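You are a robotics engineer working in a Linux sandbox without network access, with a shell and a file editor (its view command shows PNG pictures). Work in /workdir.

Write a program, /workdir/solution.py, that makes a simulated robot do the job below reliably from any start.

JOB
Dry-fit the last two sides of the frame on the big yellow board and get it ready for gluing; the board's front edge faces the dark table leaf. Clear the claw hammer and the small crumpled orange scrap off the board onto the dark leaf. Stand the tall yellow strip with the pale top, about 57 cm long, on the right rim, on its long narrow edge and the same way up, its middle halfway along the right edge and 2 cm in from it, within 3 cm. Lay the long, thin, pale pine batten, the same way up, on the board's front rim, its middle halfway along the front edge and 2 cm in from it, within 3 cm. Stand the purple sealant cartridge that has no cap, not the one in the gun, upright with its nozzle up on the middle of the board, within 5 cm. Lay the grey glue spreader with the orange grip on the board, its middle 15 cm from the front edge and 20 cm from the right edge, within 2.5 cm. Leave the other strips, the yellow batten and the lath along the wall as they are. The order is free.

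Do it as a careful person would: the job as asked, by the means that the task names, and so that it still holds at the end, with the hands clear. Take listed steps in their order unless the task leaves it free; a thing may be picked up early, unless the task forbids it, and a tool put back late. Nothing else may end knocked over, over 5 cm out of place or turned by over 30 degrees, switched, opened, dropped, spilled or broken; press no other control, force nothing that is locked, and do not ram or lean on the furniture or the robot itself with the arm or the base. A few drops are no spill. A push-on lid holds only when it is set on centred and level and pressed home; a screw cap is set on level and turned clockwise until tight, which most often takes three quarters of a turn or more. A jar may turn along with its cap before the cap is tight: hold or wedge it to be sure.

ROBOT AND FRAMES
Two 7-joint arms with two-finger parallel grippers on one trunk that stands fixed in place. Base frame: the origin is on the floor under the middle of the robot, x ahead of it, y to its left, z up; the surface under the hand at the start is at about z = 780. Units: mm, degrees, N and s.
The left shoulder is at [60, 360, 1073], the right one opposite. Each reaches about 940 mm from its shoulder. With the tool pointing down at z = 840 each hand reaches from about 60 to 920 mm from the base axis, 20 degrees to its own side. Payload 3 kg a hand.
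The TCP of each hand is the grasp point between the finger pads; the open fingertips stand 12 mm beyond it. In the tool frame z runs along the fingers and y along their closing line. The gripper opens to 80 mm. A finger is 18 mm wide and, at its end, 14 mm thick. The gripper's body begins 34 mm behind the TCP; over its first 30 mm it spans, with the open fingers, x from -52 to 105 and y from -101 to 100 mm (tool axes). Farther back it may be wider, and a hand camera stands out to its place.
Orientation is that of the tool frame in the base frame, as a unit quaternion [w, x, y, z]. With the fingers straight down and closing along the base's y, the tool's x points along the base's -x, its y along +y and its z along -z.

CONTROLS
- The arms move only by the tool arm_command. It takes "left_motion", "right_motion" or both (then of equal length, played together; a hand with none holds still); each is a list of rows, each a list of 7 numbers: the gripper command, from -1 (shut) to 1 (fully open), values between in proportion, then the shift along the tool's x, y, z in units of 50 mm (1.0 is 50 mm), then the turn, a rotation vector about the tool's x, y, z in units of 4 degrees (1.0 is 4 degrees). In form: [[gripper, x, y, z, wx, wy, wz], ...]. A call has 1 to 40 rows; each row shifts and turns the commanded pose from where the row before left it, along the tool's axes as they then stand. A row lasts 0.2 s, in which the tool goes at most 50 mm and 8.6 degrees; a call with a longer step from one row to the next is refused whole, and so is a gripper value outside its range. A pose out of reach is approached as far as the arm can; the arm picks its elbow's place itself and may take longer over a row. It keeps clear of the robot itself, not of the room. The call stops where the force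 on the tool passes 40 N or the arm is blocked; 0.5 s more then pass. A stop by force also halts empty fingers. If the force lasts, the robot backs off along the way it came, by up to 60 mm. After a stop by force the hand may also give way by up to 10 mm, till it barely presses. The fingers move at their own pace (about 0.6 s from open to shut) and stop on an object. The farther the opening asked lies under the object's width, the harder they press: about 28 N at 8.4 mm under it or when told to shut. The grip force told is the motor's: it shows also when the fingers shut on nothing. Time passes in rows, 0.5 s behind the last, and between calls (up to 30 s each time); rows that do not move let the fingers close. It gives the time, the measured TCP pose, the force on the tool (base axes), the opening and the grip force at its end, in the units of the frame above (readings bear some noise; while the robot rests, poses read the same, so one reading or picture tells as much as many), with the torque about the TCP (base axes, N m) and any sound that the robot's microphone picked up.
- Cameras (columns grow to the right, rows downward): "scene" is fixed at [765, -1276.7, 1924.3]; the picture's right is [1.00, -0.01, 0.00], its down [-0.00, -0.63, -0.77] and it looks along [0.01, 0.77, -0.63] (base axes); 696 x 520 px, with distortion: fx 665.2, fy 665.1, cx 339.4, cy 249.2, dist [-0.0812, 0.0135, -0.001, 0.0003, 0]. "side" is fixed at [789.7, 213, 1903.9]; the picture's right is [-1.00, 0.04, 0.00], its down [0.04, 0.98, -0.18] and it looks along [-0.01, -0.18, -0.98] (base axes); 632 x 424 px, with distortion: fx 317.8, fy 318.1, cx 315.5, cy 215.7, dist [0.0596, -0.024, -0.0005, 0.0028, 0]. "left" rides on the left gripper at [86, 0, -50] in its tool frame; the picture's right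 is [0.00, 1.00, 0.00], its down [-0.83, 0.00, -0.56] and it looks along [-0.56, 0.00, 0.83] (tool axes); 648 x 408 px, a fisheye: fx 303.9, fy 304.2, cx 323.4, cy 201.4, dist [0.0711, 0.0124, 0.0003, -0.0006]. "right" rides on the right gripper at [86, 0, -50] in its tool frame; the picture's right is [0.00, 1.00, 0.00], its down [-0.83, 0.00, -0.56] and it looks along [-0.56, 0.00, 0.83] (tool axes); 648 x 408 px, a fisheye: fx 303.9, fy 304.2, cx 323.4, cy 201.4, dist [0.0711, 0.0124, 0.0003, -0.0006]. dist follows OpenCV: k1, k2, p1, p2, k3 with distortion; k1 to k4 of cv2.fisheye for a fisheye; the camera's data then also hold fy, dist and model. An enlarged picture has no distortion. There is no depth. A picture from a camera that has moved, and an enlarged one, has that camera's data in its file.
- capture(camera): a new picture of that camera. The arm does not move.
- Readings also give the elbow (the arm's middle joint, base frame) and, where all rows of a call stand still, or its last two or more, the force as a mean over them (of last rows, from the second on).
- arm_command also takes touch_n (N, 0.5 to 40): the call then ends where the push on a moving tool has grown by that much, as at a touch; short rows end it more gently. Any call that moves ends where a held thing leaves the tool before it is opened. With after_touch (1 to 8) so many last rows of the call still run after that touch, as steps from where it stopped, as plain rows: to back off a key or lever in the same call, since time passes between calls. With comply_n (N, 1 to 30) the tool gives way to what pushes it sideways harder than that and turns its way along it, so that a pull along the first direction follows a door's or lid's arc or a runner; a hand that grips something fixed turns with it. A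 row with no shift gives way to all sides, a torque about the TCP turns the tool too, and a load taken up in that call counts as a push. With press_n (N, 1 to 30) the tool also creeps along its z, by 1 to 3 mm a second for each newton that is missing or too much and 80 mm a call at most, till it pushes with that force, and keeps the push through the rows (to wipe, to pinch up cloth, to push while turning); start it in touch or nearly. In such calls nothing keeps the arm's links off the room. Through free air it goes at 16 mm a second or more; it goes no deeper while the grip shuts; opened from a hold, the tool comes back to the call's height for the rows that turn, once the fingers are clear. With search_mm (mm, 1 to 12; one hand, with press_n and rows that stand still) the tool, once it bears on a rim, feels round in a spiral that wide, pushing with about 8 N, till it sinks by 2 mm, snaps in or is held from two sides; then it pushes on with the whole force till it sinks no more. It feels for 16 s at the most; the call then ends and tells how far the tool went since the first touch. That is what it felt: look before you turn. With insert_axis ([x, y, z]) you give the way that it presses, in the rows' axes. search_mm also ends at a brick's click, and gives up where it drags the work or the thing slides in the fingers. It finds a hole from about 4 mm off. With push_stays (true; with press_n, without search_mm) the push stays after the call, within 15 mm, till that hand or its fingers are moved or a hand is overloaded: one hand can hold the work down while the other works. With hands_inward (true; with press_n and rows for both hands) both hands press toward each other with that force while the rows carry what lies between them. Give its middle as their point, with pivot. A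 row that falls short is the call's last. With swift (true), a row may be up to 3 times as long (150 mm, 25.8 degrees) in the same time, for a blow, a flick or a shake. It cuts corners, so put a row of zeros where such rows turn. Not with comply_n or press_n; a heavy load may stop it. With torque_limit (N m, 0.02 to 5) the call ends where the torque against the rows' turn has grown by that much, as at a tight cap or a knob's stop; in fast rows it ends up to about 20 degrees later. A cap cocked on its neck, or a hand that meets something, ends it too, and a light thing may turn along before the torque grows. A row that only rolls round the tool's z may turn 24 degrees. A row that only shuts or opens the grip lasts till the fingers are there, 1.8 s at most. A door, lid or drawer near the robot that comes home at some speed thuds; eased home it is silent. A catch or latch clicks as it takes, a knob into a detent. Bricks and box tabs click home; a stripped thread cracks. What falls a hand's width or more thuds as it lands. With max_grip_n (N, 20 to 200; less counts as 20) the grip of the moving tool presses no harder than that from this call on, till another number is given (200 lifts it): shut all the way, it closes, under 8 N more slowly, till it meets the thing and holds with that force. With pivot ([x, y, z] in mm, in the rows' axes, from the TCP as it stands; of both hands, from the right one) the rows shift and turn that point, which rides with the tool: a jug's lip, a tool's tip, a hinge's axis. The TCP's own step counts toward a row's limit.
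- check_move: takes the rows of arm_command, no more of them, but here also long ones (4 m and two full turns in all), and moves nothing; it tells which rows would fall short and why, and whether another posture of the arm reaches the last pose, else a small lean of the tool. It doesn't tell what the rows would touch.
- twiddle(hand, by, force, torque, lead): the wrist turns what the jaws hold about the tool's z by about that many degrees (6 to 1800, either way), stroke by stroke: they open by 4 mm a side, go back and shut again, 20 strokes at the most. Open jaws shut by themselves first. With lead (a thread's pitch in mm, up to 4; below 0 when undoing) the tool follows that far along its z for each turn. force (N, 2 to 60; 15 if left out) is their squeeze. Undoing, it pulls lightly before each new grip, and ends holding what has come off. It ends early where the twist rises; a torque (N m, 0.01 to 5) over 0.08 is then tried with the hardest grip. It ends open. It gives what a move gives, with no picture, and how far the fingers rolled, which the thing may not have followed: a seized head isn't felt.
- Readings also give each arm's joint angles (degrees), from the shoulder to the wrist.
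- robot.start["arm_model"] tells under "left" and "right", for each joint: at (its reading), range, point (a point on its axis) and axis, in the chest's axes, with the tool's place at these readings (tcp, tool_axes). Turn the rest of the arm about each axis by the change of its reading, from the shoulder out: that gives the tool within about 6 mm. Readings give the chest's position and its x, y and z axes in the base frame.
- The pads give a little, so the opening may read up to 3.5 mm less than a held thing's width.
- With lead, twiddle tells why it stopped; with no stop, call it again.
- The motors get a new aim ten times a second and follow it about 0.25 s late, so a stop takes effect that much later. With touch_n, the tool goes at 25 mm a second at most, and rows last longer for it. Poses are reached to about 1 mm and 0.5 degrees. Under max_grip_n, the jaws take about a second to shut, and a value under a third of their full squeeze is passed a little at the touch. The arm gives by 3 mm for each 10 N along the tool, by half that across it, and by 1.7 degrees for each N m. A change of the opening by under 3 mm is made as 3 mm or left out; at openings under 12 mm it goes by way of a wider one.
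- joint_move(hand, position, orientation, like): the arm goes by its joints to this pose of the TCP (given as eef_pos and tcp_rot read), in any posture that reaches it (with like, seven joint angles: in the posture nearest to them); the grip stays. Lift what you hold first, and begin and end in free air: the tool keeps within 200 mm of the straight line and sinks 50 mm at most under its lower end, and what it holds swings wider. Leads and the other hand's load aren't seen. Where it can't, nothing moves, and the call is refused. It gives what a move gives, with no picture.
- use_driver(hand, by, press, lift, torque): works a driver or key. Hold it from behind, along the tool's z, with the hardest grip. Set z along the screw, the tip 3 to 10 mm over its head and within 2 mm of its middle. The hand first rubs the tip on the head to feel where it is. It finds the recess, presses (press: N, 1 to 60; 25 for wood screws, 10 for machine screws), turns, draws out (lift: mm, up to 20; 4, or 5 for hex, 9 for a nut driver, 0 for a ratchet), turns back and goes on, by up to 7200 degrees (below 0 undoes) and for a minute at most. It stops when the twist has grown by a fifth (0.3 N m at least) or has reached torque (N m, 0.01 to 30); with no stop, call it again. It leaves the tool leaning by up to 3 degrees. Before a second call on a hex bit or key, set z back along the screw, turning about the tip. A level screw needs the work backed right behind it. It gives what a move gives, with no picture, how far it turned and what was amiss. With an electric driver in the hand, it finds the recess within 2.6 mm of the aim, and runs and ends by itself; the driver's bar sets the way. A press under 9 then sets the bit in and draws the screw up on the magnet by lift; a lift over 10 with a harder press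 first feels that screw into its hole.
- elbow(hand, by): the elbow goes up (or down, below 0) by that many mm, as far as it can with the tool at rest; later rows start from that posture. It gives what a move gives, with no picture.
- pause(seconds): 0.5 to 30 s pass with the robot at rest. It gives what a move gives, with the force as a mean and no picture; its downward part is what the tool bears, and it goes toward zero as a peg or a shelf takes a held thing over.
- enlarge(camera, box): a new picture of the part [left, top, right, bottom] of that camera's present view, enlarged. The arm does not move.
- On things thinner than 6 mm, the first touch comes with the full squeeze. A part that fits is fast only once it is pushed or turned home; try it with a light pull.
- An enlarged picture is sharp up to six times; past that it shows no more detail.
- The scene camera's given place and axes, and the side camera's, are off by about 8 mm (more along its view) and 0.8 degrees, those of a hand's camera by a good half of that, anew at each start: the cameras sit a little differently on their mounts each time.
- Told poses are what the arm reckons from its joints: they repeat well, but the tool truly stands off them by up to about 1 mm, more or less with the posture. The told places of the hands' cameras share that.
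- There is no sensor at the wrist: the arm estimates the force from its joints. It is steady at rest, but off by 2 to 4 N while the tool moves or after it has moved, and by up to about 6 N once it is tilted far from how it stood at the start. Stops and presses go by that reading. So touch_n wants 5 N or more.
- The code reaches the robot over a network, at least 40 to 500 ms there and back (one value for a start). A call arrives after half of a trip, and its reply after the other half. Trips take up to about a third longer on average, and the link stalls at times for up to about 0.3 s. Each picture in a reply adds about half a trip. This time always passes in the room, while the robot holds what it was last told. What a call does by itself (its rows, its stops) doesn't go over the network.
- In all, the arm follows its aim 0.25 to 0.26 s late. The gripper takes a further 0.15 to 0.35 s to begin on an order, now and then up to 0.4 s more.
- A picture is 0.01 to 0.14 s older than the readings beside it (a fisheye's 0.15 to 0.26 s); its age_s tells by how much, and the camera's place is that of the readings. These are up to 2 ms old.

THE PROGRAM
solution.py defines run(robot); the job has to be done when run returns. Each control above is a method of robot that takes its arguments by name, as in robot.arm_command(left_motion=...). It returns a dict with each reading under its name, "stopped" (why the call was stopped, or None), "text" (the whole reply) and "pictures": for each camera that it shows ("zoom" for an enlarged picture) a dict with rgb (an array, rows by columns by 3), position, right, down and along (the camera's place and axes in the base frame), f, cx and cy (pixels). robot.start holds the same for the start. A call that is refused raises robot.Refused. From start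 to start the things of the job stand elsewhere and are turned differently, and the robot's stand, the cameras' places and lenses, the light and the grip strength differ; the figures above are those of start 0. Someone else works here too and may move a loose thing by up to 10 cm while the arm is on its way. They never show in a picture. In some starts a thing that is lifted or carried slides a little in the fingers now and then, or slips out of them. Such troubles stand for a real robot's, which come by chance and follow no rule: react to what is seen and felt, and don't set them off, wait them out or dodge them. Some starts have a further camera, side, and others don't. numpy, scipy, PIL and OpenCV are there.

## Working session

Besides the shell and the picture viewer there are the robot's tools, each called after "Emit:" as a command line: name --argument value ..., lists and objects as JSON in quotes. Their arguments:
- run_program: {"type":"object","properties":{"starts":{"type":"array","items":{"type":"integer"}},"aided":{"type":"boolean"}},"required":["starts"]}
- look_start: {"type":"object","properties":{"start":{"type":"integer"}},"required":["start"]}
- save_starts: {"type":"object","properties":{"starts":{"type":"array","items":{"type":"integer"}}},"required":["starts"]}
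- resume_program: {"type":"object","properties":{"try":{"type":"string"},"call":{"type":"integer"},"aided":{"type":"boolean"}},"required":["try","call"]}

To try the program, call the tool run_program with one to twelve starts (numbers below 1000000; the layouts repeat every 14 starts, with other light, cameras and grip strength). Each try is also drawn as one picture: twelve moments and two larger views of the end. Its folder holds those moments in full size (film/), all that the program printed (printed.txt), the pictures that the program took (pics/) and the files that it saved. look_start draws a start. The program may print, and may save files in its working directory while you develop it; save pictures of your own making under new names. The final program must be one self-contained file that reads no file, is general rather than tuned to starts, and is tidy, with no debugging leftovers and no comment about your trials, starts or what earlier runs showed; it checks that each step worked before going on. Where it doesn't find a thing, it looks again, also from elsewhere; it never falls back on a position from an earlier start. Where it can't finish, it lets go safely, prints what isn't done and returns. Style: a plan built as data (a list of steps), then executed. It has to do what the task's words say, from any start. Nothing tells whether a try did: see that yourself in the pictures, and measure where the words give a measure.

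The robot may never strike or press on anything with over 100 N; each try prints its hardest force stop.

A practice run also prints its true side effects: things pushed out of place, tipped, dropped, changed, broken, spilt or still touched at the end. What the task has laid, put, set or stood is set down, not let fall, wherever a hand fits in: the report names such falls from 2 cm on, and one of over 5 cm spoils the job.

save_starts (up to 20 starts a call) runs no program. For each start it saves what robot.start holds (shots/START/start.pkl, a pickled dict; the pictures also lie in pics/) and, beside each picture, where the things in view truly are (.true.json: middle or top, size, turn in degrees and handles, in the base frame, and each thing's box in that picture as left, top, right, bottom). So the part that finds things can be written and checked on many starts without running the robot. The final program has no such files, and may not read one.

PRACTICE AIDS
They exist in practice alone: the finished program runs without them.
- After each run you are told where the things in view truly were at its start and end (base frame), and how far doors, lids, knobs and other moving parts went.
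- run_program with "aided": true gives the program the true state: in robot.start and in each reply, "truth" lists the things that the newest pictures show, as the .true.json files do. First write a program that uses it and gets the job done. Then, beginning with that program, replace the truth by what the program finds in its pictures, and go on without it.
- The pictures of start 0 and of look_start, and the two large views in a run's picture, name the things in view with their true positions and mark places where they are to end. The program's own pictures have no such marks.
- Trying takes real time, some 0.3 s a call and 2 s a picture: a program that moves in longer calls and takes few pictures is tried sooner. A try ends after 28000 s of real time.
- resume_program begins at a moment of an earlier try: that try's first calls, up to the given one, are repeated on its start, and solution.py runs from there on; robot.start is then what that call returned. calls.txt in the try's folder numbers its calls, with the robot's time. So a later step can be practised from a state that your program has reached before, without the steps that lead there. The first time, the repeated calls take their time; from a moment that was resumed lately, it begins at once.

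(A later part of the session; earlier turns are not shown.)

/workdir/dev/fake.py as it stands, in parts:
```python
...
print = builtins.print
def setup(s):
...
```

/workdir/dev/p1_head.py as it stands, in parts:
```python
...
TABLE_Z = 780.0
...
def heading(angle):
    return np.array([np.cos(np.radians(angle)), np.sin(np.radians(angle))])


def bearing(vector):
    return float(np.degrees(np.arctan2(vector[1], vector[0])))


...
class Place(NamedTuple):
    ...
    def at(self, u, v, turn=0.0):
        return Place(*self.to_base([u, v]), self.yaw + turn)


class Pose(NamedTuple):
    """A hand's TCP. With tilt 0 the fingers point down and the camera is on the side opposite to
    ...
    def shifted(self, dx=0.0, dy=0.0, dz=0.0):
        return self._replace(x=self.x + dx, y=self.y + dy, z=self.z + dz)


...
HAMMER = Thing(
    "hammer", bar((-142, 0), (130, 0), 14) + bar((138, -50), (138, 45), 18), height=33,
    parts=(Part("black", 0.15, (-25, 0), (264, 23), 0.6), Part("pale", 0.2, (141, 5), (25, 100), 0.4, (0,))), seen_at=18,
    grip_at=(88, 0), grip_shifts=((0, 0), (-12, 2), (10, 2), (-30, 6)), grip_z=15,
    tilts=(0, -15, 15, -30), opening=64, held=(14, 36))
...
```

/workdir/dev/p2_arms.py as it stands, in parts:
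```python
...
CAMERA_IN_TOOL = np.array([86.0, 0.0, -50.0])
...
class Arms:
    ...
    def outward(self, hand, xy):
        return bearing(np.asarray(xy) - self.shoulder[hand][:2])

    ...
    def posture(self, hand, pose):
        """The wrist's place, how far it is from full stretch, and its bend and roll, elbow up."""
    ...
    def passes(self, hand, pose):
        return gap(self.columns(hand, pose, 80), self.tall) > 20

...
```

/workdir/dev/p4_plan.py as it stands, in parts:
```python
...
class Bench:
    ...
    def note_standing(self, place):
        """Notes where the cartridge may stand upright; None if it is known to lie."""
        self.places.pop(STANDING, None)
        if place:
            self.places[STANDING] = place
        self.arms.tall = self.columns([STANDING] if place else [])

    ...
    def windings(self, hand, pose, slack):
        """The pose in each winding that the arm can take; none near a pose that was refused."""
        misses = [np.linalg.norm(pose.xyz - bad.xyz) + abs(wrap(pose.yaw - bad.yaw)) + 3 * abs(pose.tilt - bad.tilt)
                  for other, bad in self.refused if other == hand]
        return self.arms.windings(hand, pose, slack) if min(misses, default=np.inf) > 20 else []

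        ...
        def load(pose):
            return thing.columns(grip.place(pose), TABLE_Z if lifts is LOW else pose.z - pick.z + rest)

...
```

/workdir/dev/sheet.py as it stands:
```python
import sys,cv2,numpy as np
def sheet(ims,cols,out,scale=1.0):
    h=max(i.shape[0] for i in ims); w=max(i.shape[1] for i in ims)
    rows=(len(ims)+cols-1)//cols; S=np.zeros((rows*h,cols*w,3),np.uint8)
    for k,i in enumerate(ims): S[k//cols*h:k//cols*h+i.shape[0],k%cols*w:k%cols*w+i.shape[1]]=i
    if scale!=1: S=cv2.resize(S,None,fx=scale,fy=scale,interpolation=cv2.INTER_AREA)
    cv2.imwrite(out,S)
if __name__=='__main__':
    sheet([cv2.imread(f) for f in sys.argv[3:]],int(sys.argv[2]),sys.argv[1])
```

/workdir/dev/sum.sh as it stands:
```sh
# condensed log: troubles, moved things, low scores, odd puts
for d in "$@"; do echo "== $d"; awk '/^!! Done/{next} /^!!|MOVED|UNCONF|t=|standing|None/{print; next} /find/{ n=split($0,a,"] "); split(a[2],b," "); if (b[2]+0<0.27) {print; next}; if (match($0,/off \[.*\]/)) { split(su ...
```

Emit:
run_program --starts '[133,120,121,122,123,124]'

```text
start 133: the program ran to its end; ended at 629 s after 223 calls; force stops 0; side effects: none; picture: runs/019_start133/film.png
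truly, at the start (base frame, mm): claw hammer middle [783.0, 167.0, 798.0], turned -129.0 degrees; dark table leaf top [429.0, 300.0, 780.0], turned -90.0 degrees; creased film scrap middle [945.0, 260.0, 789.0], its own corners [[925.0, 273.0, 784.0], [938.0, 237.0, 784.0], [965.0, 247.0, 784.0], [952.0, 283.0, 784.0]], 82% lying open; yellow frame strip middle [899.0, 308.0, 810.0], turned 176.0 degrees; right rim strip on the yellow board top [872.0, -118.0, 784.0], turned -90.0 degrees; thin pine batten middle [909.0, 47.0, 797.0], turned -157.0 degrees; front rim on the yellow board top [633.0, 261.0, 784.0], turned -90.0 degrees; sealant cartridge middle [855.0, -173.0, 803.0], turned -94.0 degrees; yellow board top [872.0, 261.0, 784.0], turned -90.0 degrees; plastic glue spreader middle [493.0, -313.0, 787.0], turned 67.0 degrees; red nozzle cap middle [616.0, -324.0, 808.0], turned -180.0 degrees; yellow board middle [872.0, 261.0, 782.0], turned -90.0 degrees
truly, at the end (base frame, mm): claw hammer middle [473.0, 421.0, 794.0], turned 90.0 degrees; dark table leaf top [429.0, 300.0, 780.0], turned -90.0 degrees; creased film scrap middle [427.0, 691.0, 786.0], its own corners [[429.0, 676.0, 780.0], [434.0, 680.0, 780.0], [425.0, 706.0, 780.0], [421.0, 702.0, 780.0]], 19% lying open; yellow frame strip middle [873.0, -114.0, 804.0], turned 0.0 degrees; right rim strip on the yellow board top [873.0, -118.0, 784.0], turned -90.0 degrees; thin pine batten middle [633.0, 259.0, 791.0], turned -90.0 degrees; front rim on the yellow board top [633.0, 261.0, 784.0], turned -90.0 degrees; sealant cartridge middle [873.0, 261.0, 942.0], turned 53.0 degrees; yellow board top [873.0, 261.0, 784.0], turned -90.0 degrees; plastic glue spreader middle [760.0, 59.0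, 791.0], turned 60.0 degrees; gun trigger middle [551.0, -650.0, 800.0], turned to -0.0 degrees (shut 0.0, open 26.0); caulking gun middle [567.0, -568.0, 802.0], turned 90.0 degrees; gun push rod middle [617.0, -700.0, 809.0], slid to 0.0 (shut -40.0, open 150.0); gun release tab middle [632.0, -707.0, 811.0], turned to -0.0 degrees (shut 0.0, open 18.0); loaded sealant cartridge middle [617.0, -475.0, 808.0], turned -180.0 degrees; short chipboard strip middle [703.0, 673.0, 808.0], turned 180.0 degrees
truly, parts that move: gun trigger turns from 0 (shut) to 26 (open) degrees: -0 at the start, -0 to -0 on the way, -0 at the end; gun push rod slides from -40 (shut) to 150 (open) mm: 0 at the start, 0 to 0 on the way, 0 at the end; gun release tab turns from 0 (shut) to 18 (open) degrees: -0 at the start, -0 to -0 on the way, -0 at the end; desk stand drawer slides from 0 (shut) to 100 (open) mm: 0 at the start, 0 to 0 on the way, 0 at the end; left clip handle turns from 0 (shut) to 142 (open) degrees: 0 at the start, 0 to 0 on the way, 0 at the end; right clip handle turns from 0 (shut) to 142 (open) degrees: 0 at the start, 0 to 0 on the way, 0 at the end; first started nail slides from 0 (shut) to 21 (open) mm: 0 at the start, 0 to 0 on the way, 0 at the end

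start 120: the program ran to its end; ended at 604 s after 229 calls; force stops 0; side effects: none; picture: runs/019_start120/film.png
truly, at the start (base frame, mm): claw hammer middle [733.0, 117.0, 798.0], turned -129.0 degrees; dark table leaf top [379.0, 250.0, 780.0], turned -90.0 degrees; creased film scrap middle [895.0, 210.0, 789.0], its own corners [[875.0, 223.0, 784.0], [889.0, 187.0, 784.0], [915.0, 197.0, 784.0], [902.0, 233.0, 784.0]], 82% lying open; yellow frame strip middle [849.0, 258.0, 810.0], turned 176.0 degrees; right rim strip on the yellow board top [822.0, -168.0, 784.0], turned -90.0 degrees; thin pine batten middle [859.0, -3.0, 797.0], turned -157.0 degrees; front rim on the yellow board top [583.0, 210.0, 784.0], turned -90.0 degrees; sealant cartridge middle [805.0, -223.0, 803.0], turned -94.0 degrees; yellow board top [823.0, 210.0, 784.0], turned -90.0 degrees; plastic glue spreader middle [476.0, -154.0, 787.0], turned 95.0 degrees; red nozzle cap middle [566.0, -374.0, 808.0], turned -180.0 degrees; yellow board middle [823.0, 210.0, 782.0], turned -90.0 degrees; short chipboard strip middle [653.0, 623.0, 808.0], turned 180.0 degrees; washer middle [825.0, -335.0, 827.0], turned -90.0 degrees; washer middle [849.0, -305.0, 827.0], turned -90.0 degrees; nut middle [835.0, -380.0, 830.0], turned -70.0 degrees
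truly, at the end (base frame, mm): claw hammer middle [336.0, 421.0, 794.0], turned -90.0 degrees; dark table leaf top [379.0, 250.0, 780.0], turned -90.0 degrees; creased film scrap middle [382.0, 686.0, 786.0], its own corners [[379.0, 672.0, 780.0], [388.0, 674.0, 781.0], [383.0, 701.0, 780.0], [378.0, 699.0, 780.0]], 19% lying open; yellow frame strip middle [826.0, -166.0, 804.0], turned 0.0 degrees; right rim strip on the yellow board top [822.0, -168.0, 784.0], turned -90.0 degrees; thin pine batten middle [584.0, 211.0, 791.0], turned -90.0 degrees; front rim on the yellow board top [583.0, 210.0, 784.0], turned -90.0 degrees; sealant cartridge middle [823.0, 209.0, 942.0], turned 49.0 degrees; yellow board top [823.0, 210.0, 784.0], turned -90.0 degrees; plastic glue spreader middle [714.0, 12.0, 791.0], turned 90.0 degrees; gun trigger middle [501.0, -700.0, 800.0], turned to -0.0 degrees (shut 0.0, open 26.0); caulking gun middle [517.0, -618.0, 802.0], turned 90.0 degrees; loaded sealant cartridge middle [567.0, -526.0, 808.0], turned -180.0 degrees; gun push rod middle [567.0, -750.0, 809.0], slid to 0.0 (shut -40.0, open 150.0); gun release tab middle [582.0, -758.0, 811.0], turned to -0.0 degrees (shut 0.0, open 18.0); short chipboard strip middle [653.0, 623.0, 808.0], turned 180.0 degrees
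truly, parts that move: gun trigger turns from 0 (shut) to 26 (open) degrees: -0 at the start, -0 to -0 on the way, -0 at the end; gun push rod slides from -40 (shut) to 150 (open) mm: 0 at the start, 0 to 0 on the way, 0 at the end; gun release tab turns from 0 (shut) to 18 (open) degrees: -0 at the start, -0 to -0 on the way, -0 at the end; desk stand drawer slides from 0 (shut) to 100 (open) mm: 0 at the start, 0 to 0 on the way, 0 at the end; left clip handle turns from 0 (shut) to 142 (open) degrees: 0 at the start, 0 to 0 on the way, 0 at the end; right clip handle turns from 0 (shut) to 142 (open) degrees: 0 at the start, 0 to 0 on the way, 0 at the end
Trying again to lay the spreader on the board: the fingers missed the spreader.

start 121: the program ran to its end; ended at 713 s after 253 calls; force stops 0; side effects: none; picture: runs/019_start121/film.png
truly, at the start (base frame, mm): claw hammer middle [683.0, 117.0, 798.0], turned -129.0 degrees; dark table leaf top [329.0, 250.0, 780.0], turned -90.0 degrees; creased film scrap middle [845.0, 210.0, 789.0], its own corners [[825.0, 223.0, 784.0], [839.0, 187.0, 784.0], [865.0, 197.0, 784.0], [852.0, 233.0, 784.0]], 82% lying open; yellow frame strip middle [799.0, 258.0, 810.0], turned 176.0 degrees; right rim strip on the yellow board top [772.0, -168.0, 784.0], turned -90.0 degrees; thin pine batten middle [809.0, -3.0, 797.0], turned -157.0 degrees; front rim on the yellow board top [533.0, 210.0, 784.0], turned -90.0 degrees; sealant cartridge middle [755.0, -223.0, 803.0], turned -94.0 degrees; yellow board top [773.0, 210.0, 784.0], turned -90.0 degrees; plastic glue spreader middle [454.0, -281.0, 787.0], turned -67.0 degrees; washer middle [799.0, -305.0, 827.0], turned -90.0 degrees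; washer middle [775.0, -335.0, 827.0], turned -90.0 degrees; red nozzle cap middle [516.0, -374.0, 808.0], turned -180.0 degrees; nut middle [785.0, -380.0, 830.0], turned -70.0 degrees; desk stand drawer middle [800.0, -352.0, 798.0], slid to 0.0 (shut 0.0, open 100.0); wing nut middle [818.0, -396.0, 836.0], turned -30.0 degrees
truly, at the end (base frame, mm): claw hammer middle [324.0, 424.0, 794.0], turned -90.0 degrees; dark table leaf top [329.0, 250.0, 780.0], turned -90.0 degrees; creased film scrap middle [330.0, 689.0, 786.0], its own corners [[333.0, 674.0, 780.0], [339.0, 680.0, 780.0], [324.0, 703.0, 780.0], [320.0, 698.0, 780.0]], 20% lying open; yellow frame strip middle [771.0, -165.0, 804.0], turned 0.0 degrees; right rim strip on the yellow board top [773.0, -168.0, 784.0], turned -90.0 degrees; thin pine batten middle [533.0, 213.0, 791.0], turned -90.0 degrees; front rim on the yellow board top [533.0, 210.0, 784.0], turned -90.0 degrees; sealant cartridge middle [771.0, 211.0, 941.0], turned 51.0 degrees; yellow board top [773.0, 210.0, 784.0], turned -90.0 degrees; plastic glue spreader middle [661.0, 11.0, 791.0], turned -30.0 degrees; gun trigger middle [451.0, -700.0, 800.0], turned to -0.0 degrees (shut 0.0, open 26.0); caulking gun middle [467.0, -618.0, 802.0], turned 90.0 degrees; loaded sealant cartridge middle [517.0, -526.0, 808.0], turned -180.0 degrees; gun push rod middle [517.0, -750.0, 809.0], slid to 0.0 (shut -40.0, open 150.0); gun release tab middle [532.0, -758.0, 811.0], turned to -0.0 degrees (shut 0.0, open 18.0); short chipboard strip middle [603.0, 623.0, 808.0], turned 180.0 degrees
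truly, parts that move: desk stand drawer slides from 0 (shut) to 100 (open) mm: 0 at the start, 0 to 0 on the way, 0 at the end; gun trigger turns from 0 (shut) to 26 (open) degrees: -0 at the start, -0 to -0 on the way, -0 at the end; gun push rod slides from -40 (shut) to 150 (open) mm: 0 at the start, 0 to 0 on the way, 0 at the end; gun release tab turns from 0 (shut) to 18 (open) degrees: -0 at the start, -0 to -0 on the way, -0 at the end; left clip handle turns from 0 (shut) to 142 (open) degrees: 0 at the start, 0 to 0 on the way, 0 at the end; right clip handle turns from 0 (shut) to 142 (open) degrees: 0 at the start, 0 to 0 on the way, 0 at the end; first started nail slides from 0 (shut) to 21 (open) mm: 0 at the start, 0 to 0 on the way, 0 at the end
Trying again to lay the spreader on the board: the fingers met something.

start 122: the program ran to its end; ended at 691 s after 254 calls; force stops 0; side effects: none; picture: runs/019_start122/film.png
truly, at the start (base frame, mm): claw hammer middle [683.0, 67.0, 798.0], turned -129.0 degrees; dark table leaf top [329.0, 200.0, 780.0], turned -90.0 degrees; creased film scrap middle [845.0, 160.0, 789.0], its own corners [[825.0, 173.0, 784.0], [838.0, 137.0, 784.0], [865.0, 147.0, 784.0], [852.0, 183.0, 784.0]], 82% lying open; yellow frame strip middle [799.0, 208.0, 810.0], turned 176.0 degrees; right rim strip on the yellow board top [772.0, -218.0, 784.0], turned -90.0 degrees; thin pine batten middle [809.0, -53.0, 797.0], turned -157.0 degrees; front rim on the yellow board top [533.0, 160.0, 784.0], turned -90.0 degrees; sealant cartridge middle [755.0, -273.0, 803.0], turned -94.0 degrees; yellow board top [773.0, 160.0, 784.0], turned -90.0 degrees; plastic glue spreader middle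 [429.0, -102.0, 787.0], turned -81.0 degrees; red nozzle cap middle [516.0, -424.0, 808.0], turned -180.0 degrees; washer middle [775.0, -385.0, 827.0], turned -90.0 degrees; washer middle [799.0, -355.0, 827.0], turned -90.0 degrees; yellow board middle [773.0, 160.0, 782.0], turned -90.0 degrees; nut middle [785.0, -430.0, 830.0], turned -70.0 degrees; short chipboard strip middle [603.0, 573.0, 808.0], turned 180.0 degrees
truly, at the end (base frame, mm): claw hammer middle [283.0, 484.0, 794.0], turned -90.0 degrees; dark table leaf top [329.0, 200.0, 780.0], turned -90.0 degrees; creased film scrap middle [333.0, 686.0, 786.0], its own corners [[337.0, 672.0, 780.0], [343.0, 678.0, 780.0], [326.0, 700.0, 780.0], [323.0, 695.0, 780.0]], 19% lying open; yellow frame strip middle [773.0, -217.0, 804.0], turned 0.0 degrees; right rim strip on the yellow board top [772.0, -218.0, 784.0], turned -90.0 degrees; thin pine batten middle [533.0, 160.0, 791.0], turned -90.0 degrees; front rim on the yellow board top [533.0, 160.0, 784.0], turned -90.0 degrees; sealant cartridge middle [774.0, 159.0, 942.0], turned 44.0 degrees; yellow board top [773.0, 160.0, 784.0], turned -90.0 degrees; plastic glue spreader middle [662.0, -43.0, 791.0], turned -90.0 degrees; caulking gun middle [467.0, -668.0, 802.0], turned 90.0 degrees; gun trigger middle [451.0, -750.0, 800.0], turned to -0.0 degrees (shut 0.0, open 26.0); loaded sealant cartridge middle [517.0, -576.0, 808.0], turned -180.0 degrees; gun push rod middle [517.0, -800.0, 809.0], slid to 0.0 (shut -40.0, open 150.0); gun release tab middle [532.0, -808.0, 811.0], turned to -0.0 degrees (shut 0.0, open 18.0); short chipboard strip middle [603.0, 573.0, 808.0], turned 180.0 degrees
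truly, parts that move: gun trigger turns from 0 (shut) to 26 (open) degrees: -0 at the start, -0 to -0 on the way, -0 at the end; gun push rod slides from -40 (shut) to 150 (open) mm: 0 at the start, 0 to 0 on the way, 0 at the end; gun release tab turns from 0 (shut) to 18 (open) degrees: -0 at the start, -0 to -0 on the way, -0 at the end; desk stand drawer slides from 0 (shut) to 100 (open) mm: 0 at the start, 0 to 0 on the way, 0 at the end; left clip handle turns from 0 (shut) to 142 (open) degrees: 0 at the start, 0 to 0 on the way, 0 at the end; right clip handle turns from 0 (shut) to 142 (open) degrees: 0 at the start, 0 to 0 on the way, 0 at the end

start 123: the program ran to its end; ended at 533 s after 213 calls; force stops 0; side effects: none; picture: runs/019_start123/film.png
truly, at the start (base frame, mm): claw hammer middle [683.0, 167.0, 798.0], turned -129.0 degrees; dark table leaf top [329.0, 300.0, 780.0], turned -90.0 degrees; creased film scrap middle [845.0, 260.0, 789.0], its own corners [[825.0, 273.0, 784.0], [839.0, 237.0, 784.0], [865.0, 247.0, 784.0], [852.0, 283.0, 784.0]], 82% lying open; yellow frame strip middle [799.0, 308.0, 810.0], turned 176.0 degrees; right rim strip on the yellow board top [772.0, -118.0, 784.0], turned -90.0 degrees; thin pine batten middle [809.0, 47.0, 797.0], turned -157.0 degrees; front rim on the yellow board top [533.0, 260.0, 784.0], turned -90.0 degrees; sealant cartridge middle [755.0, -173.0, 803.0], turned -94.0 degrees; yellow board top [773.0, 260.0, 784.0], turned -90.0 degrees; plastic glue spreader middle [417.0, -75.0, 787.0], turned -44.0 degrees; washer middle [799.0, -255.0, 827.0], turned -90.0 degrees; washer middle [775.0, -285.0, 827.0], turned -90.0 degrees; nut middle [785.0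, -330.0, 830.0], turned -70.0 degrees; left clip handle middle [881.0, -314.0, 872.0], turned to 0.0 degrees (shut 0.0, open 142.0); desk stand drawer middle [800.0, -302.0, 798.0], slid to 0.0 (shut 0.0, open 100.0); right clip handle middle [888.0, -330.0, 872.0], turned to 0.0 degrees (shut 0.0, open 142.0)
truly, at the end (base frame, mm): claw hammer middle [326.0, 420.0, 794.0], turned -90.0 degrees; dark table leaf top [329.0, 300.0, 780.0], turned -90.0 degrees; creased film scrap middle [327.0, 685.0, 786.0], its own corners [[318.0, 674.0, 780.0], [324.0, 672.0, 780.0], [337.0, 697.0, 780.0], [330.0, 699.0, 780.0]], 20% lying open; yellow frame strip middle [774.0, -115.0, 804.0], turned 0.0 degrees; right rim strip on the yellow board top [773.0, -118.0, 784.0], turned -90.0 degrees; thin pine batten middle [532.0, 261.0, 791.0], turned -90.0 degrees; front rim on the yellow board top [533.0, 260.0, 784.0], turned -90.0 degrees; sealant cartridge middle [773.0, 262.0, 941.0], turned 52.0 degrees; yellow board top [773.0, 260.0, 784.0], turned -90.0 degrees; plastic glue spreader middle [664.0, 58.0, 791.0], turned -29.0 degrees; gun trigger middle [451.0, -650.0, 800.0], turned to -0.0 degrees (shut 0.0, open 26.0); caulking gun middle [467.0, -568.0, 802.0], turned 90.0 degrees; gun push rod middle [517.0, -700.0, 809.0], slid to 0.0 (shut -40.0, open 150.0); gun release tab middle [532.0, -708.0, 811.0], turned to -0.0 degrees (shut 0.0, open 18.0); loaded sealant cartridge middle [517.0, -476.0, 808.0], turned -180.0 degrees; short chipboard strip middle [603.0, 673.0, 808.0], turned 180.0 degrees
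truly, parts that move: left clip handle turns from 0 (shut) to 142 (open) degrees: 0 at the start, 0 to 0 on the way, 0 at the end; desk stand drawer slides from 0 (shut) to 100 (open) mm: 0 at the start, 0 to 0 on the way, 0 at the end; right clip handle turns from 0 (shut) to 142 (open) degrees: 0 at the start, 0 to 0 on the way, 0 at the end; gun trigger turns from 0 (shut) to 26 (open) degrees: -0 at the start, -0 to -0 on the way, -0 at the end; gun push rod slides from -40 (shut) to 150 (open) mm: 0 at the start, 0 to 0 on the way, 0 at the end; gun release tab turns from 0 (shut) to 18 (open) degrees: -0 at the start, -0 to -0 on the way, -0 at the end; fourth started nail slides from 0 (shut) to 21 (open) mm: 0 at the start, 0 to 0 on the way, 0 at the end; second started nail slides from 0 (shut) to 21 (open) mm: 0 at the start, 0 to 0 on the way, 0 at the end

start 124: the program ran to its end; ended at 566 s after 221 calls; force stops 0; side effects: none; picture: runs/019_start124/film.png
truly, at the start (base frame, mm): claw hammer middle [733.0, 167.0, 798.0], turned -129.0 degrees; dark table leaf top [379.0, 300.0, 780.0], turned -90.0 degrees; creased film scrap middle [895.0, 260.0, 789.0], its own corners [[875.0, 273.0, 784.0], [889.0, 237.0, 784.0], [915.0, 247.0, 784.0], [902.0, 283.0, 784.0]], 82% lying open; yellow frame strip middle [849.0, 308.0, 810.0], turned 176.0 degrees; right rim strip on the yellow board top [822.0, -118.0, 784.0], turned -90.0 degrees; thin pine batten middle [859.0, 47.0, 797.0], turned -157.0 degrees; front rim on the yellow board top [583.0, 260.0, 784.0], turned -90.0 degrees; sealant cartridge middle [805.0, -173.0, 803.0], turned -94.0 degrees; yellow board top [823.0, 260.0, 784.0], turned -90.0 degrees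; plastic glue spreader middle [440.0, -22.0, 787.0], turned 176.0 degrees; red nozzle cap middle [566.0, -324.0, 808.0], turned -180.0 degrees; washer middle [825.0, -285.0, 827.0], turned -90.0 degrees; washer middle [849.0, -255.0, 827.0], turned -90.0 degrees; nut middle [835.0, -330.0, 830.0], turned -70.0 degrees; desk stand drawer middle [850.0, -302.0, 798.0], slid to 0.0 (shut 0.0, open 100.0); wing nut middle [868.0, -346.0, 836.0], turned -30.0 degrees
truly, at the end (base frame, mm): claw hammer middle [381.0, 416.0, 794.0], turned 90.0 degrees; dark table leaf top [379.0, 300.0, 780.0], turned -90.0 degrees; creased film scrap middle [375.0, 691.0, 786.0], its own corners [[374.0, 677.0, 780.0], [380.0, 678.0, 781.0], [378.0, 706.0, 780.0], [370.0, 704.0, 780.0]], 21% lying open; yellow frame strip middle [829.0, -116.0, 804.0], turned 1.0 degrees; right rim strip on the yellow board top [823.0, -118.0, 784.0], turned -90.0 degrees; thin pine batten middle [581.0, 261.0, 791.0], turned -90.0 degrees; front rim on the yellow board top [583.0, 260.0, 784.0], turned -90.0 degrees; sealant cartridge middle [822.0, 260.0, 941.0], turned 52.0 degrees; yellow board top [823.0, 260.0, 784.0], turned -90.0 degrees; plastic glue spreader middle [714.0, 59.0, 791.0], turned -179.0 degrees; gun trigger middle [501.0, -650.0, 800.0], turned to -0.0 degrees (shut 0.0, open 26.0); caulking gun middle [517.0, -568.0, 802.0], turned 90.0 degrees; gun push rod middle [567.0, -700.0, 809.0], slid to 0.0 (shut -40.0, open 150.0); gun release tab middle [582.0, -708.0, 811.0], turned to -0.0 degrees (shut 0.0, open 18.0); loaded sealant cartridge middle [567.0, -476.0, 808.0], turned -180.0 degrees; short chipboard strip middle [653.0, 673.0, 808.0], turned 180.0 degrees
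truly, parts that move: desk stand drawer slides from 0 (shut) to 100 (open) mm: 0 at the start, 0 to 0 on the way, 0 at the end; gun trigger turns from 0 (shut) to 26 (open) degrees: -0 at the start, -0 to -0 on the way, -0 at the end; gun push rod slides from -40 (shut) to 150 (open) mm: 0 at the start, 0 to 0 on the way, 0 at the end; gun release tab turns from 0 (shut) to 18 (open) degrees: -0 at the start, -0 to -0 on the way, -0 at the end; left clip handle turns from 0 (shut) to 142 (open) degrees: 0 at the start, 0 to 0 on the way, 0 at the end; right clip handle turns from 0 (shut) to 142 (open) degrees: 0 at the start, 0 to 0 on the way, 0 at the end; cartridge piston slides from 0 (shut) to 107 (open) mm: 0 at the start, 0 to 0 on the way, 0 at the end
```

```bash
cd /workdir; sh dev/sum.sh 019_start133 019_start120 019_start121 019_start122 019_start123 019_start124 | cut -c1-120; for s in 120 121; do echo; sed -n '/lay the spreader/,/stand the cartridge/p' runs/019_start$s/log.txt | head -16 | cut -c1-130; done;  grep -c joint_move runs/019*/calls.txt
```

```text
== 019_start133
    t=112 twist left [478, 454, 835, -90, 0] [-90, 31, 69, 146, -56, 36, -64]
    t=114 twist left [469, 507, 835, -90, 0] [-96, 31, 68, 146, -56, 35, -71]
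    t=123 twist left [468, 507, 865, -90, 0] [-104, 28, 78, 147, -48, 38, -76]
    t=127 twist left [518, 418, 1019, 0, -30] [-124, -16, 114, 115, 8, 88, -15]
    t=130 twist left [389, 650, 1060, 0, 0] [-150, 44, 117, 137, -40, 71, -9]
    t=149 twist right [739, -316, 1038, 310, -28] [-152, -53, 122, 61, 57, 109, 32]
    t=151 twist right [825, -237, 1034, -96, -35] [-150, -55, 126, 62, 76, 88, 77]
    t=225 twist right [389, -651, 1057, 90, 0] [-136, 67, 113, 134, -57, 89, -87]
  find scrap [19] l 0.39 [-444, 430, -77.7] off [1, 1, -17.7]
    t=572 twist left [869, 265, 946, -52, 90] [-49, 94, 83, 86, 23, 16, -118]
    t=576 twist left [870, 264, 923, -52, 90] [-46, 87, 75, 82, 45, 22, -132]
    t=577 twist left [870, 264, 923, -52, 90] [-46, 87, 75, 82, 45, 22, -131]
    t=579 twist left [870, 264, 923, -52, 90] [-46, 87, 75, 82, 45, 22, -131]
    t=580 twist left [870, 264, 923, -52, 90] [-46, 87, 75, 82, 45, 22, -131]
    t=583 twist left [765, 398, 984, -52, 90] [-74, 76, 77, 108, 45, 27, -129]
  standing 38 True
  find hammer [40] l 0.12 None 
== 019_start120
  find hammer [8] l 0.25 [-495, 212, -90.0] off [-2, -12, 0.0]
    t=190 twist left [428, 100, 1037, 0, -30] [-69, -20, 92, 119, 29, 92, 11]
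    t=198 twist left [431, 100, 1036, 0, -30] [-70, -16, 94, 119, 26, 90, 13]
    t=203 twist left [810, 316, 1066, 86, -30] [-158, -58, 120, 52, 75, 103, 68]
    t=207 twist left [389, 649, 1060, 86, 0] [-113, -44, 63, 137, 41, 72, 12]
    t=260 left [896, 214, 799, -155, -25] w 59.9 1.6 [1.0, -1.6, -0.5] stopped in row 3 (left hand): the held thing left
!! Trying again to lay the spreader on the board: the fingers missed the spreader.
  find spreader [30] r 0.55 [-373, -311, 88.3] off [55, 21, -6.7]
  find hammer [35] l 0.26 [-490, 211, -93.0] off [0, 5, -3.0]
    t=556 twist left [822, 212, 946, -57, 90] [-52, 98, 85, 98, 11, 11, -110]
    t=559 twist left [821, 213, 922, -56, 90] [-50, 91, 79, 94, 40, 16, -133]
    t=561 twist left [821, 213, 922, -56, 90] [-50, 91, 79, 94, 40, 16, -133]
    t=563 twist left [821, 213, 922, -56, 90] [-50, 91, 79, 94, 40, 16, -133]
    t=565 twist left [821, 213, 922, -56, 90] [-50, 91, 79, 94, 40, 16, -133]
    t=567 twist left [726, 354, 984, -56, 90] [-78, 78, 80, 117, 43, 23, -129]
  standing 41 True
    t=573 twist left [407, 643, 963, -61, -30] [-110, -36, 81, 148, 10, 38, -99]
  find hammer [43] l 0.25 [-496, 211, -90.0] off [0, -6, 3.0]
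== 019_start121
    t=198 twist left [378, 99, 1038, 0, -30] [-45, -20, 72, 127, 29, 90, 13]
    t=204 twist left [798, 314, 1066, 86, -30] [-154, -54, 121, 59, 71, 100, 66]
    t=208 twist left [390, 649, 1058, 86, 0] [-111, -41, 62, 138, 38, 70, 15]
  still strip 24 0.14 [0, -1, 0.0] MOVED
  still strip 26 0.14 [0, -2, 0.0] MOVED
!! Trying again to lay the spreader on the board: the fingers met something.
  find spreader [32] r 0.55 [-374, -498, -60.0] off [-16, -54, 6.7]
    t=483 twist left [419, -273, 896, -60, 0] [-83, -59, 125, 78, 49, 68, -22]
    t=495 twist left [415, -274, 898, -60, 0] [-83, -58, 126, 78, 48, 68, -22]
    t=498 twist left [418, -275, 816, -60, 0] [-85, -65, 130, 78, 52, 62, -24]
    t=501 twist left [418, -275, 795, -60, 0] [-86, -67, 131, 77, 53, 60, -24]
    t=503 twist left [418, -275, 796, -60, 0] [-86, -67, 131, 77, 53, 60, -24]
    t=505 twist left [417, -275, 836, -60, 0] [-84, -63, 128, 78, 51, 63, -22]
    t=511 twist left [658, 30, 835, -30, 0] [-107, -61, 123, 91, 57, 61, -31]
    t=512 twist left [672, 32, 835, -30, 0] [-109, -62, 123, 88, 57, 62, -30]
    t=517 twist left [673, 32, 800, -30, 0] [-110, -65, 125, 87, 59, 60, -31]
    t=519 twist left [673, 32, 800, -30, 0] [-110, -65, 125, 87, 59, 59, -31]
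    t=521 twist left [673, 32, 800, -30, 0] [-110, -65, 125, 87, 59, 59, -31]
    t=522 twist left [672, 32, 870, -30, 0] [-108, -60, 120, 88, 55, 65, -30]
    t=527 twist left [686, 53, 974, 60, -30] [-121, -54, 117, 80, 72, 93, 52]
    t=577 twist left [376, 101, 1038, 1, -30] [-46, -24, 72, 128, 32, 92, 11]
    t=585 twist left [329, 70, 907, -89, 0] [-16, -19, 68, 155, 30, 36, -64]
    t=588 twist left [329, 70, 842, -89, 0] [-62, -10, 115, 156, 26, 22, -60]
    t=591 twist left [329, 70, 808, -89, 0] [-76, -18, 132, 153, 43, 19, -73]
    t=592 twist left [328, 70, 807, -89, 0] [-76, -18, 133, 153, 43, 19, -73]
    t=594 twist left [328, 70, 848, -89, 0] [-57, -9, 109, 156, 22, 22, -58]
    t=601 twist left [690, 216, 910, -57, 30] [-131, -30, 139, 115, 72, 40, -98]
    t=606 twist left [770, 215, 945, -57, 90] [-143, -48, 136, 108, 138, 90, -136]
    t=610 twist left [771, 214, 922, -57, 90] [-143, -51, 137, 106, 139, 91, -136]
    t=611 twist left [770, 215, 922, -57, 90] [-143, -50, 137, 107, 139, 91, -136]
    t=614 twist left [770, 215, 922, -57, 90] [-143, -50, 137, 107, 139, 91, -136]
    t=615 twist left [770, 215, 922, -57, 90] [-143, -50, 137, 107, 139, 91, -136]
    t=618 twist left [676, 356, 984, -57, 90] [-145, -38, 124, 125, 123, 104, -139]
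  standing 43 True
    t=624 twist left [349, 644, 962, -67, -30] [-110, -76, 84, 154, 61, 54, -143]
    t=626 twist left [391, 650, 1060, -67, 0] [-122, -56, 66, 135, 51, 81, -148]
  find hammer [45] l 0.09 None 
  find hammer [46] r 0.00 None 
    t=638 twist left [499, 11, 1052, 0, -30] [-95, -39, 110, 91, 43, 106, 10]
== 019_start122
    t=107 twist right [385, -652, 1060, 90, 0] [-131, 78, 115, 134, -64, 98, -83]
  find hammer [8] l 0.23 [-493, 259, -93.6] off [1, -10, -3.6]
    t=137 twist right [276, 324, 930, 245, 13] [37, 76, 80, 59, -66, 100, -150]
    t=138 twist right [276, 324, 930, 245, 13] [37, 76, 80, 59, -66, 100, -150]
    t=144 twist right [275, 353, 931, 119, 3] [29, 84, 90, 72, -83, 90, -18]
    t=150 twist right [393, -650, 1059, 120, 0] [-128, 82, 115, 132, -66, 102, -110]
    t=260 twist left [379, 100, 1036, 0, -30] [-46, -21, 72, 127, 30, 90, 12]
    t=265 twist left [800, 259, 1067, 86, -30] [-150, -54, 120, 59, 72, 98, 70]
    t=269 twist left [389, 648, 1060, 86, 0] [-109, -40, 61, 138, 37, 69, 16]
  still strip 15 0.22 [-45, -1, 0.0] MOVED
    t=545 twist right [274, 328, 930, 86, -13] [39, 72, 74, 60, -64, 98, 10]
    t=547 twist right [273, 328, 930, 86, -13] [39, 74, 76, 60, -66, 99, 10]
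    t=548 twist right [273, 328, 930, 87, -12] [39, 73, 76, 60, -67, 98, 10]
    t=550 twist right [274, 329, 895, 446, 15] [18, 75, 78, 92, -81, 64, 23]
    t=553 twist right [279, 330, 830, 86, 15] [19, 80, 73, 91, -86, 59, 23]
    t=556 twist right [277, 329, 795, 86, 15] [20, 82, 70, 90, -88, 57, 24]
    t=558 twist right [277, 329, 795, 86, 15] [20, 82, 70, 90, -88, 56, 24]
    t=559 twist right [279, 329, 809, 86, 15] [19, 82, 72, 90, -87, 58, 24]
    t=560 twist right [289, 391, 808, 90, 15] [32, 84, 70, 71, -80, 58, 11]
    t=562 twist right [289, 392, 795, 90, 15] [32, 85, 69, 70, -81, 58, 11]
    t=564 twist right [289, 391, 796, 90, 15] [32, 85, 69, 70, -80, 57, 11]
    t=566 twist right [289, 391, 796, 90, 15] [32, 85, 69, 70, -80, 57, 11]
    t=567 twist right [289, 392, 865, 90, 15] [31, 78, 72, 73, -76, 62, 11]
    t=574 twist right [388, -650, 1061, 90, 0] [-130, 79, 115, 133, -64, 100, -82]
    t=640 twist left [772, 163, 946, -61, 90] [-54, 98, 84, 107, 15, 8, -115]
    t=643 twist left [771, 162, 921, -61, 90] [-52, 92, 81, 104, 40, 12, -135]
    t=644 twist left [771, 162, 921, -61, 90] [-52, 92, 81, 104, 40, 12, -135]
    t=646 twist left [771, 162, 921, -61, 90] [-52, 92, 81, 104, 40, 12, -135]
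    t=648 twist left [771, 162, 921, -61, 90] [-52, 92, 81, 104, 40, 12, -135]
    t=650 twist left [688, 311, 984, -61, 90] [-79, 77, 81, 124, 43, 23, -130]
  standing 42 True
    t=655 twist left [356, 644, 964, -63, -30] [-154, 27, 120, 151, -64, 63, -52]
    t=657 twist left [391, 649, 1060, -63, 0] [-145, 49, 115, 136, -45, 76, -68]
  find hammer [44] l 0.31 [-469, 320, -89.5] off [0, 18, 0.6]
== 019_start123
  still strip 15 0.23 [-67, 4, 0.5] MOVED
    t=268 twist left [329, 689, 863, -120, 0] [-127, 13, 72, 150, -28, 28, -150]
    t=270 twist left [329, 641, 963, -90, -30] [-160, 47, 118, 161, -84, 62, -72]
    t=272 twist left [390, 649, 1060, -91, 0] [-140, 57, 114, 135, -51, 82, -92]
  find strip [27] l 0.26 [-101, -240, 44.8] off [0, 1, -0.2]
  find hammer [34] l 0.26 [-454, 160, -89.4] off [0, 0, 0.0]
    t=488 twist left [771, 265, 945, -53, 82] [-56, 64, 69, 106, 76, 21, -147]
    t=491 twist left [770, 264, 922, -53, 82] [-55, 66, 67, 105, 74, 23, -148]
    t=493 twist left [769, 264, 922, -53, 82] [-55, 66, 67, 105, 75, 22, -149]
    t=494 twist left [769, 264, 922, -53, 82] [-55, 66, 67, 105, 75, 22, -149]
    t=496 twist left [769, 264, 922, -53, 82] [-55, 66, 67, 105, 75, 22, -149]
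    t=498 twist left [669, 400, 985, -53, 82] [-83, 48, 72, 125, 69, 36, -140]
  standing 40 True
    t=503 twist left [354, 645, 962, -58, -30] [-107, -49, 79, 154, 28, 41, -113]
    t=506 twist left [368, 421, 1020, 1, -30] [-90, -66, 70, 140, 36, 102, -54]
    t=509 twist left [583, 261, 1076, 0, -30] [-112, -60, 87, 89, 47, 120, -26]
    t=513 twist left [391, 650, 1059, 0, 0] [-118, -51, 65, 136, 47, 76, -78]
== 019_start124
    t=122 twist left [427, 418, 1020, 0, -30] [-72, -18, 62, 134, 8, 85, -18]
    t=197 twist left [388, 98, 1038, 0, -30] [-57, -34, 78, 125, 39, 98, 4]
    t=202 twist left [808, 365, 1067, 86, -30] [-162, -59, 118, 51, 76, 105, 65]
    t=206 twist left [390, 650, 1062, 86, 1] [-117, -50, 65, 136, 45, 76, 9]
  still strip 24 0.14 [0, -2, 0.0] MOVED
  still strip 26 0.14 [0, -1, 0.0] MOVED
  standing 40 True
  find hammer [42] l 0.11 None 

lay the spreader on the board 417.8
  find spreader [28] r 0.58 [-348, -364, 95.0] off [-1, 1, 0.0]
  find spreader [29] l 0.57 [-347, -360, 96.7] off [4, -1, 1.7]
  carry 2.3 left [452, -152, 796, -85, 15] 3 40 [687, 10, 800, -90, 15]
    picked dz 0.0 w 0.0 28.2
!! Trying again to lay the spreader on the board: the fingers missed the spreader.
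  find spreader [30] r 0.55 [-373, -311, 88.3] off [55, 21, -6.7]
  find spreader [31] r 0.57 [-373, -310, 88.3] off [1, 0, 0.0]
  find spreader [32] r 0.57 [-374, -309, 90.0] off [1, 1, 1.7]
  carry 17.7 right [425, -98, 796, -92, -30] 2 40 [687, 10, 800, -90, -30]
    picked dz 2.0 w 21.3 40.2
    put dz 2.1 w 21.3 True
  find spreader [33] r 0.53 [-112, -199, 90.0] off [2, 1, 0.0]
clear the scrap onto the leaf 484.0
  find scrap [34] l 0.44 [-441, 475, 88.8] off [0, 0, -1.6]
clear the hammer onto the leaf 494.2

lay the spreader on the board 440.8
  find spreader [30] r 0.58 [-318, -491, -66.7] off [4, -1, 3.3]
  find spreader [31] r 0.58 [-320, -488, -68.3] off [-4, 0, -1.7]
  carry 0.9 right [474, -267, 796, -67, 0] 4 40 [661, 35, 800, 0, 0]
    picked dz 10.2 w 49.6 0.1
!! Trying again to lay the spreader on the board: the fingers met something.
  find spreader [32] r 0.55 [-374, -498, -60.0] off [-16, -54, 6.7]
  find spreader [33] r 0.57 [-374, -497, -60.0] off [-1, 0, 0.0]
    t=483 twist left [419, -273, 896, -60, 0] [-83, -59, 125, 78, 49, 68, -22]
    t=495 twist left [415, -274, 898, -60, 0] [-83, -58, 126, 78, 48, 68, -22]
  find spreader [34] l 0.57 [-375, -497, -61.7] off [0, -1, -1.7]
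  carry 0.7 left [418, -275, 796, -60, 0] 3 40 [673, 32, 800, -30, 0]
    t=498 twist left [418, -275, 816, -60, 0] [-85, -65, 130, 78, 52, 62, -24]
    t=501 twist left [418, -275, 795, -60, 0] [-86, -67, 131, 77, 53, 60, -24]
    t=503 twist left [418, -275, 796, -60, 0] [-86, -67, 131, 77, 53, 60, -24]
    picked dz -0.4 w 21.2 31.1
runs/019_start120/calls.txt:3
runs/019_start121/calls.txt:5
runs/019_start122/calls.txt:5
runs/019_start123/calls.txt:2
runs/019_start124/calls.txt:2
runs/019_start133/calls.txt:7
```

```bash
cd /workdir/dev; python - <<'E'
import pickle,numpy as np,cv2
from sheet import sheet
ims=[]
for r,i in (('133',40),('133',33),('121',45),('124',42),('122',8),('120',43)):
    P=pickle.load(open('/workdir/runs/019_start%s/seen.pkl'%r,'rb'))[0]
    im=np.ascontiguousarray(P[i]['rgb'][...,::-1]); cv2.putText(im,r+':'+str(i),(5,20),0,.7,(0,255,0),2); ims.append(im)
sheet(ims,3,'/tmp/a.png',1.0)
E
grep -h "find hammer" ../runs/019_start{133,121,124}/log.txt
```

```text
  find hammer [2, 3, 4, 5] l 1.22 [-84, -95, -129.1] 
  find hammer [6] l 0.58 [-87, -93, -129.1] off [0, -4, 0.0]
  find hammer [8] l 0.37 [-415, 158, 89.9] off [-1, 12, -0.1]
  find hammer [32] l 0.36 [-411, 158, 87.4] off [0, -4, -2.5]
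  find hammer [40] l 0.12 None 
  find hammer [41] r 0.28 [-410, 160, 86.7] off [2, -1, -0.7]
  find hammer [2, 3, 4, 5] l 1.28 [-84, -95, -128.5] 
  find hammer [6] r 0.57 [-87, -98, -128.0] off [4, -1, 0.5]
  find hammer [8] l 0.30 [-450, 213, -92.5] off [-5, -7, -2.5]
  find hammer [37] l 0.27 [-454, 210, -93.2] off [4, -4, -0.7]
  find hammer [45] l 0.09 None 
  find hammer [46] r 0.00 None 
  find hammer [47, 48, 49, 50] l 0.53 [-438, 213, -91.3] 
  find hammer [2, 3, 4, 5] l 1.28 [-84, -95, -129.7] 
  find hammer [6] l 0.57 [-89, -92, -129.1] off [1, -5, 0.6]
  find hammer [8] l 0.35 [-456, 157, 89.3] off [-2, 13, -0.7]
  find hammer [34] l 0.34 [-453, 157, 86.8] off [0, -3, -2.5]
  find hammer [42] l 0.11 None 
  find hammer [43] r 0.33 [-452, 158, 88.0] off [1, -1, 1.2]
```

View /tmp/a.png

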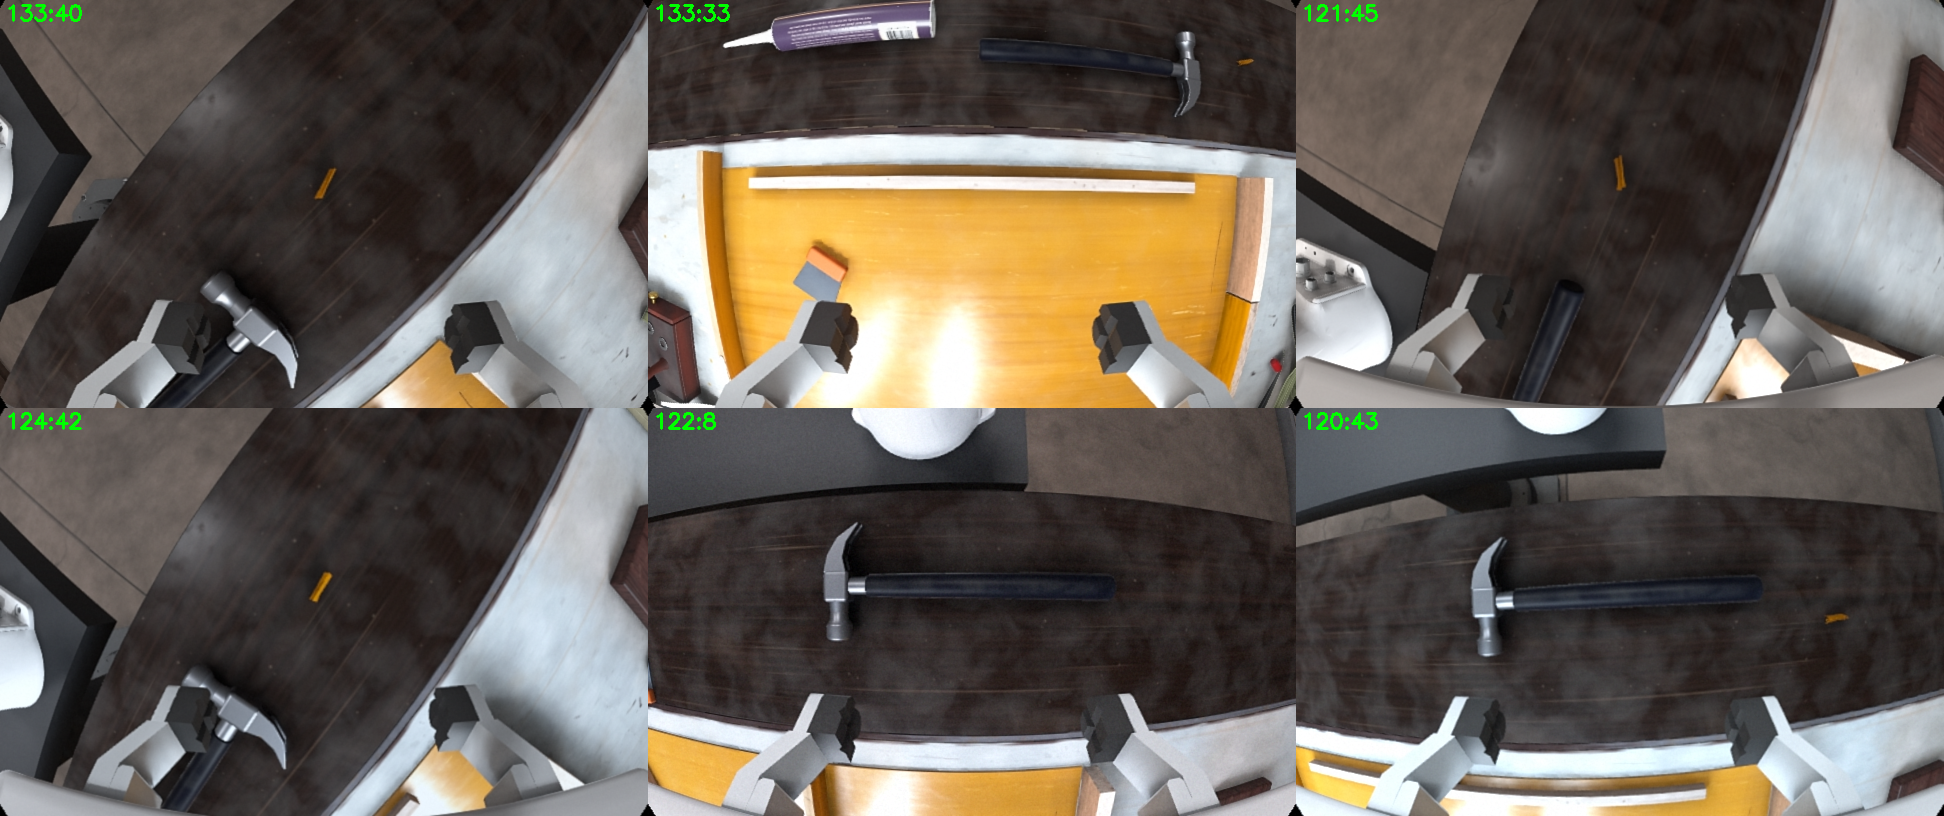

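```bash
cd /workdir; tail -22 runs/019_start124/calls.txt | tr '\n' ';'; echo; tail -22 runs/019_start133/calls.txt | tr '\n' ';'; tail -22 runs/019_start124/log.txt | head -14
```

```text
200 514.5 s arm_command;201 517.8 s arm_command;202 519.4 s arm_command;203 520.7 s arm_command;204 522.2 s arm_command;205 524.6 s arm_command;206 524.6 s capture;207 529.9 s arm_command;208 529.9 s capture;209 530.0 s capture;210 537.1 s arm_command;211 540.0 s arm_command;212 540.1 s capture;213 546.3 s arm_command;214 548.2 s joint_move;215 551.6 s arm_command;216 551.6 s capture;217 556.4 s arm_command;218 556.5 s capture;219 561.0 s arm_command;220 561.0 s capture;221 566.0 s arm_command;
202 575.5 s arm_command;203 577.0 s arm_command;204 578.7 s arm_command;205 580.2 s arm_command;206 582.7 s arm_command;207 582.9 s capture;208 588.1 s arm_command;209 588.3 s capture;210 588.7 s capture;211 591.2 s arm_command;212 598.0 s arm_command;213 601.1 s arm_command;214 601.3 s capture;215 607.6 s arm_command;216 609.6 s joint_move;217 613.7 s arm_command;218 613.9 s capture;219 619.1 s arm_command;220 619.3 s capture;221 623.9 s arm_command;222 624.4 s capture;223 629.4 s arm_command;    picked dz 0.4 w 45.1 44.9
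    put dz -0.6 w 45.1 True
  standing 40 True
clear the scrap onto the leaf 524.6
  find scrap [41] l 0.44 [-444, 433, -86.0] off [-2, -1, -0.1]
clear the hammer onto the leaf 529.9
  find hammer [42] l 0.11 None 
  find hammer [43] r 0.33 [-452, 158, 88.0] off [1, -1, 1.2]
lay the batten on the front rim 540.0
  find batten [44] l 0.62 [-239, -2, 90.4] off [-3, 1, 0.0]
stand the strip on the right rim 551.6
  find strip [45] l 0.48 [6, -374, 0.4] off [-6, 0, 0.0]
lay the spreader on the board 556.4
  find spreader [46] l 0.52 [-110, -201, -180.0] off [1, -1, 0.0]
```

```bash
cd /workdir/dev; cat > /tmp/d2.py <<'E'
import sys; sys.path.insert(0,'/workdir/dev')
src=open('/workdir/dev/fake.py').read().split("if __name__")[0]; exec(src)
b=setup(12); arms=b.arms; hand='left'
for near in (b.board.at(-453,157,86.8), b.board.at(-456,157,89.3)):
  b.note_standing(b.board); print(arms.tall)
  xy=near.xy; height=260+HAMMER.extent/2.5; out=heading(arms.outward(hand,xy))
  for back,yaw in itertools.product((0, 40, 80, 130, 190, 260, -40, -80, -130),(near.yaw+270,near.yaw+90)):
    tilt = -30 + max(bearing((height, back * out @ heading(yaw))), -10)
    pose = Pose(*(xy - back * out), TABLE_Z + height, yaw, tilt); pose=pose.shifted(*(-pose.rotation @ CAMERA_IN_TOOL))
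    w=arms.windings(hand,pose,15); print(back,round(yaw),np.round(arms.posture(hand,pose)[1:]),[round(p.yaw) for p in w], w and arms.passes(hand,w[0]))
    if w: break
E
python /tmp/d2.py
```

```text
[[ 822.  261.   50. 1114.]]
0 357 [296.  84. 352.] [-3] True
[[ 822.  261.   50. 1114.]]
0 359 [298.  84. 354.] [-1] True
```

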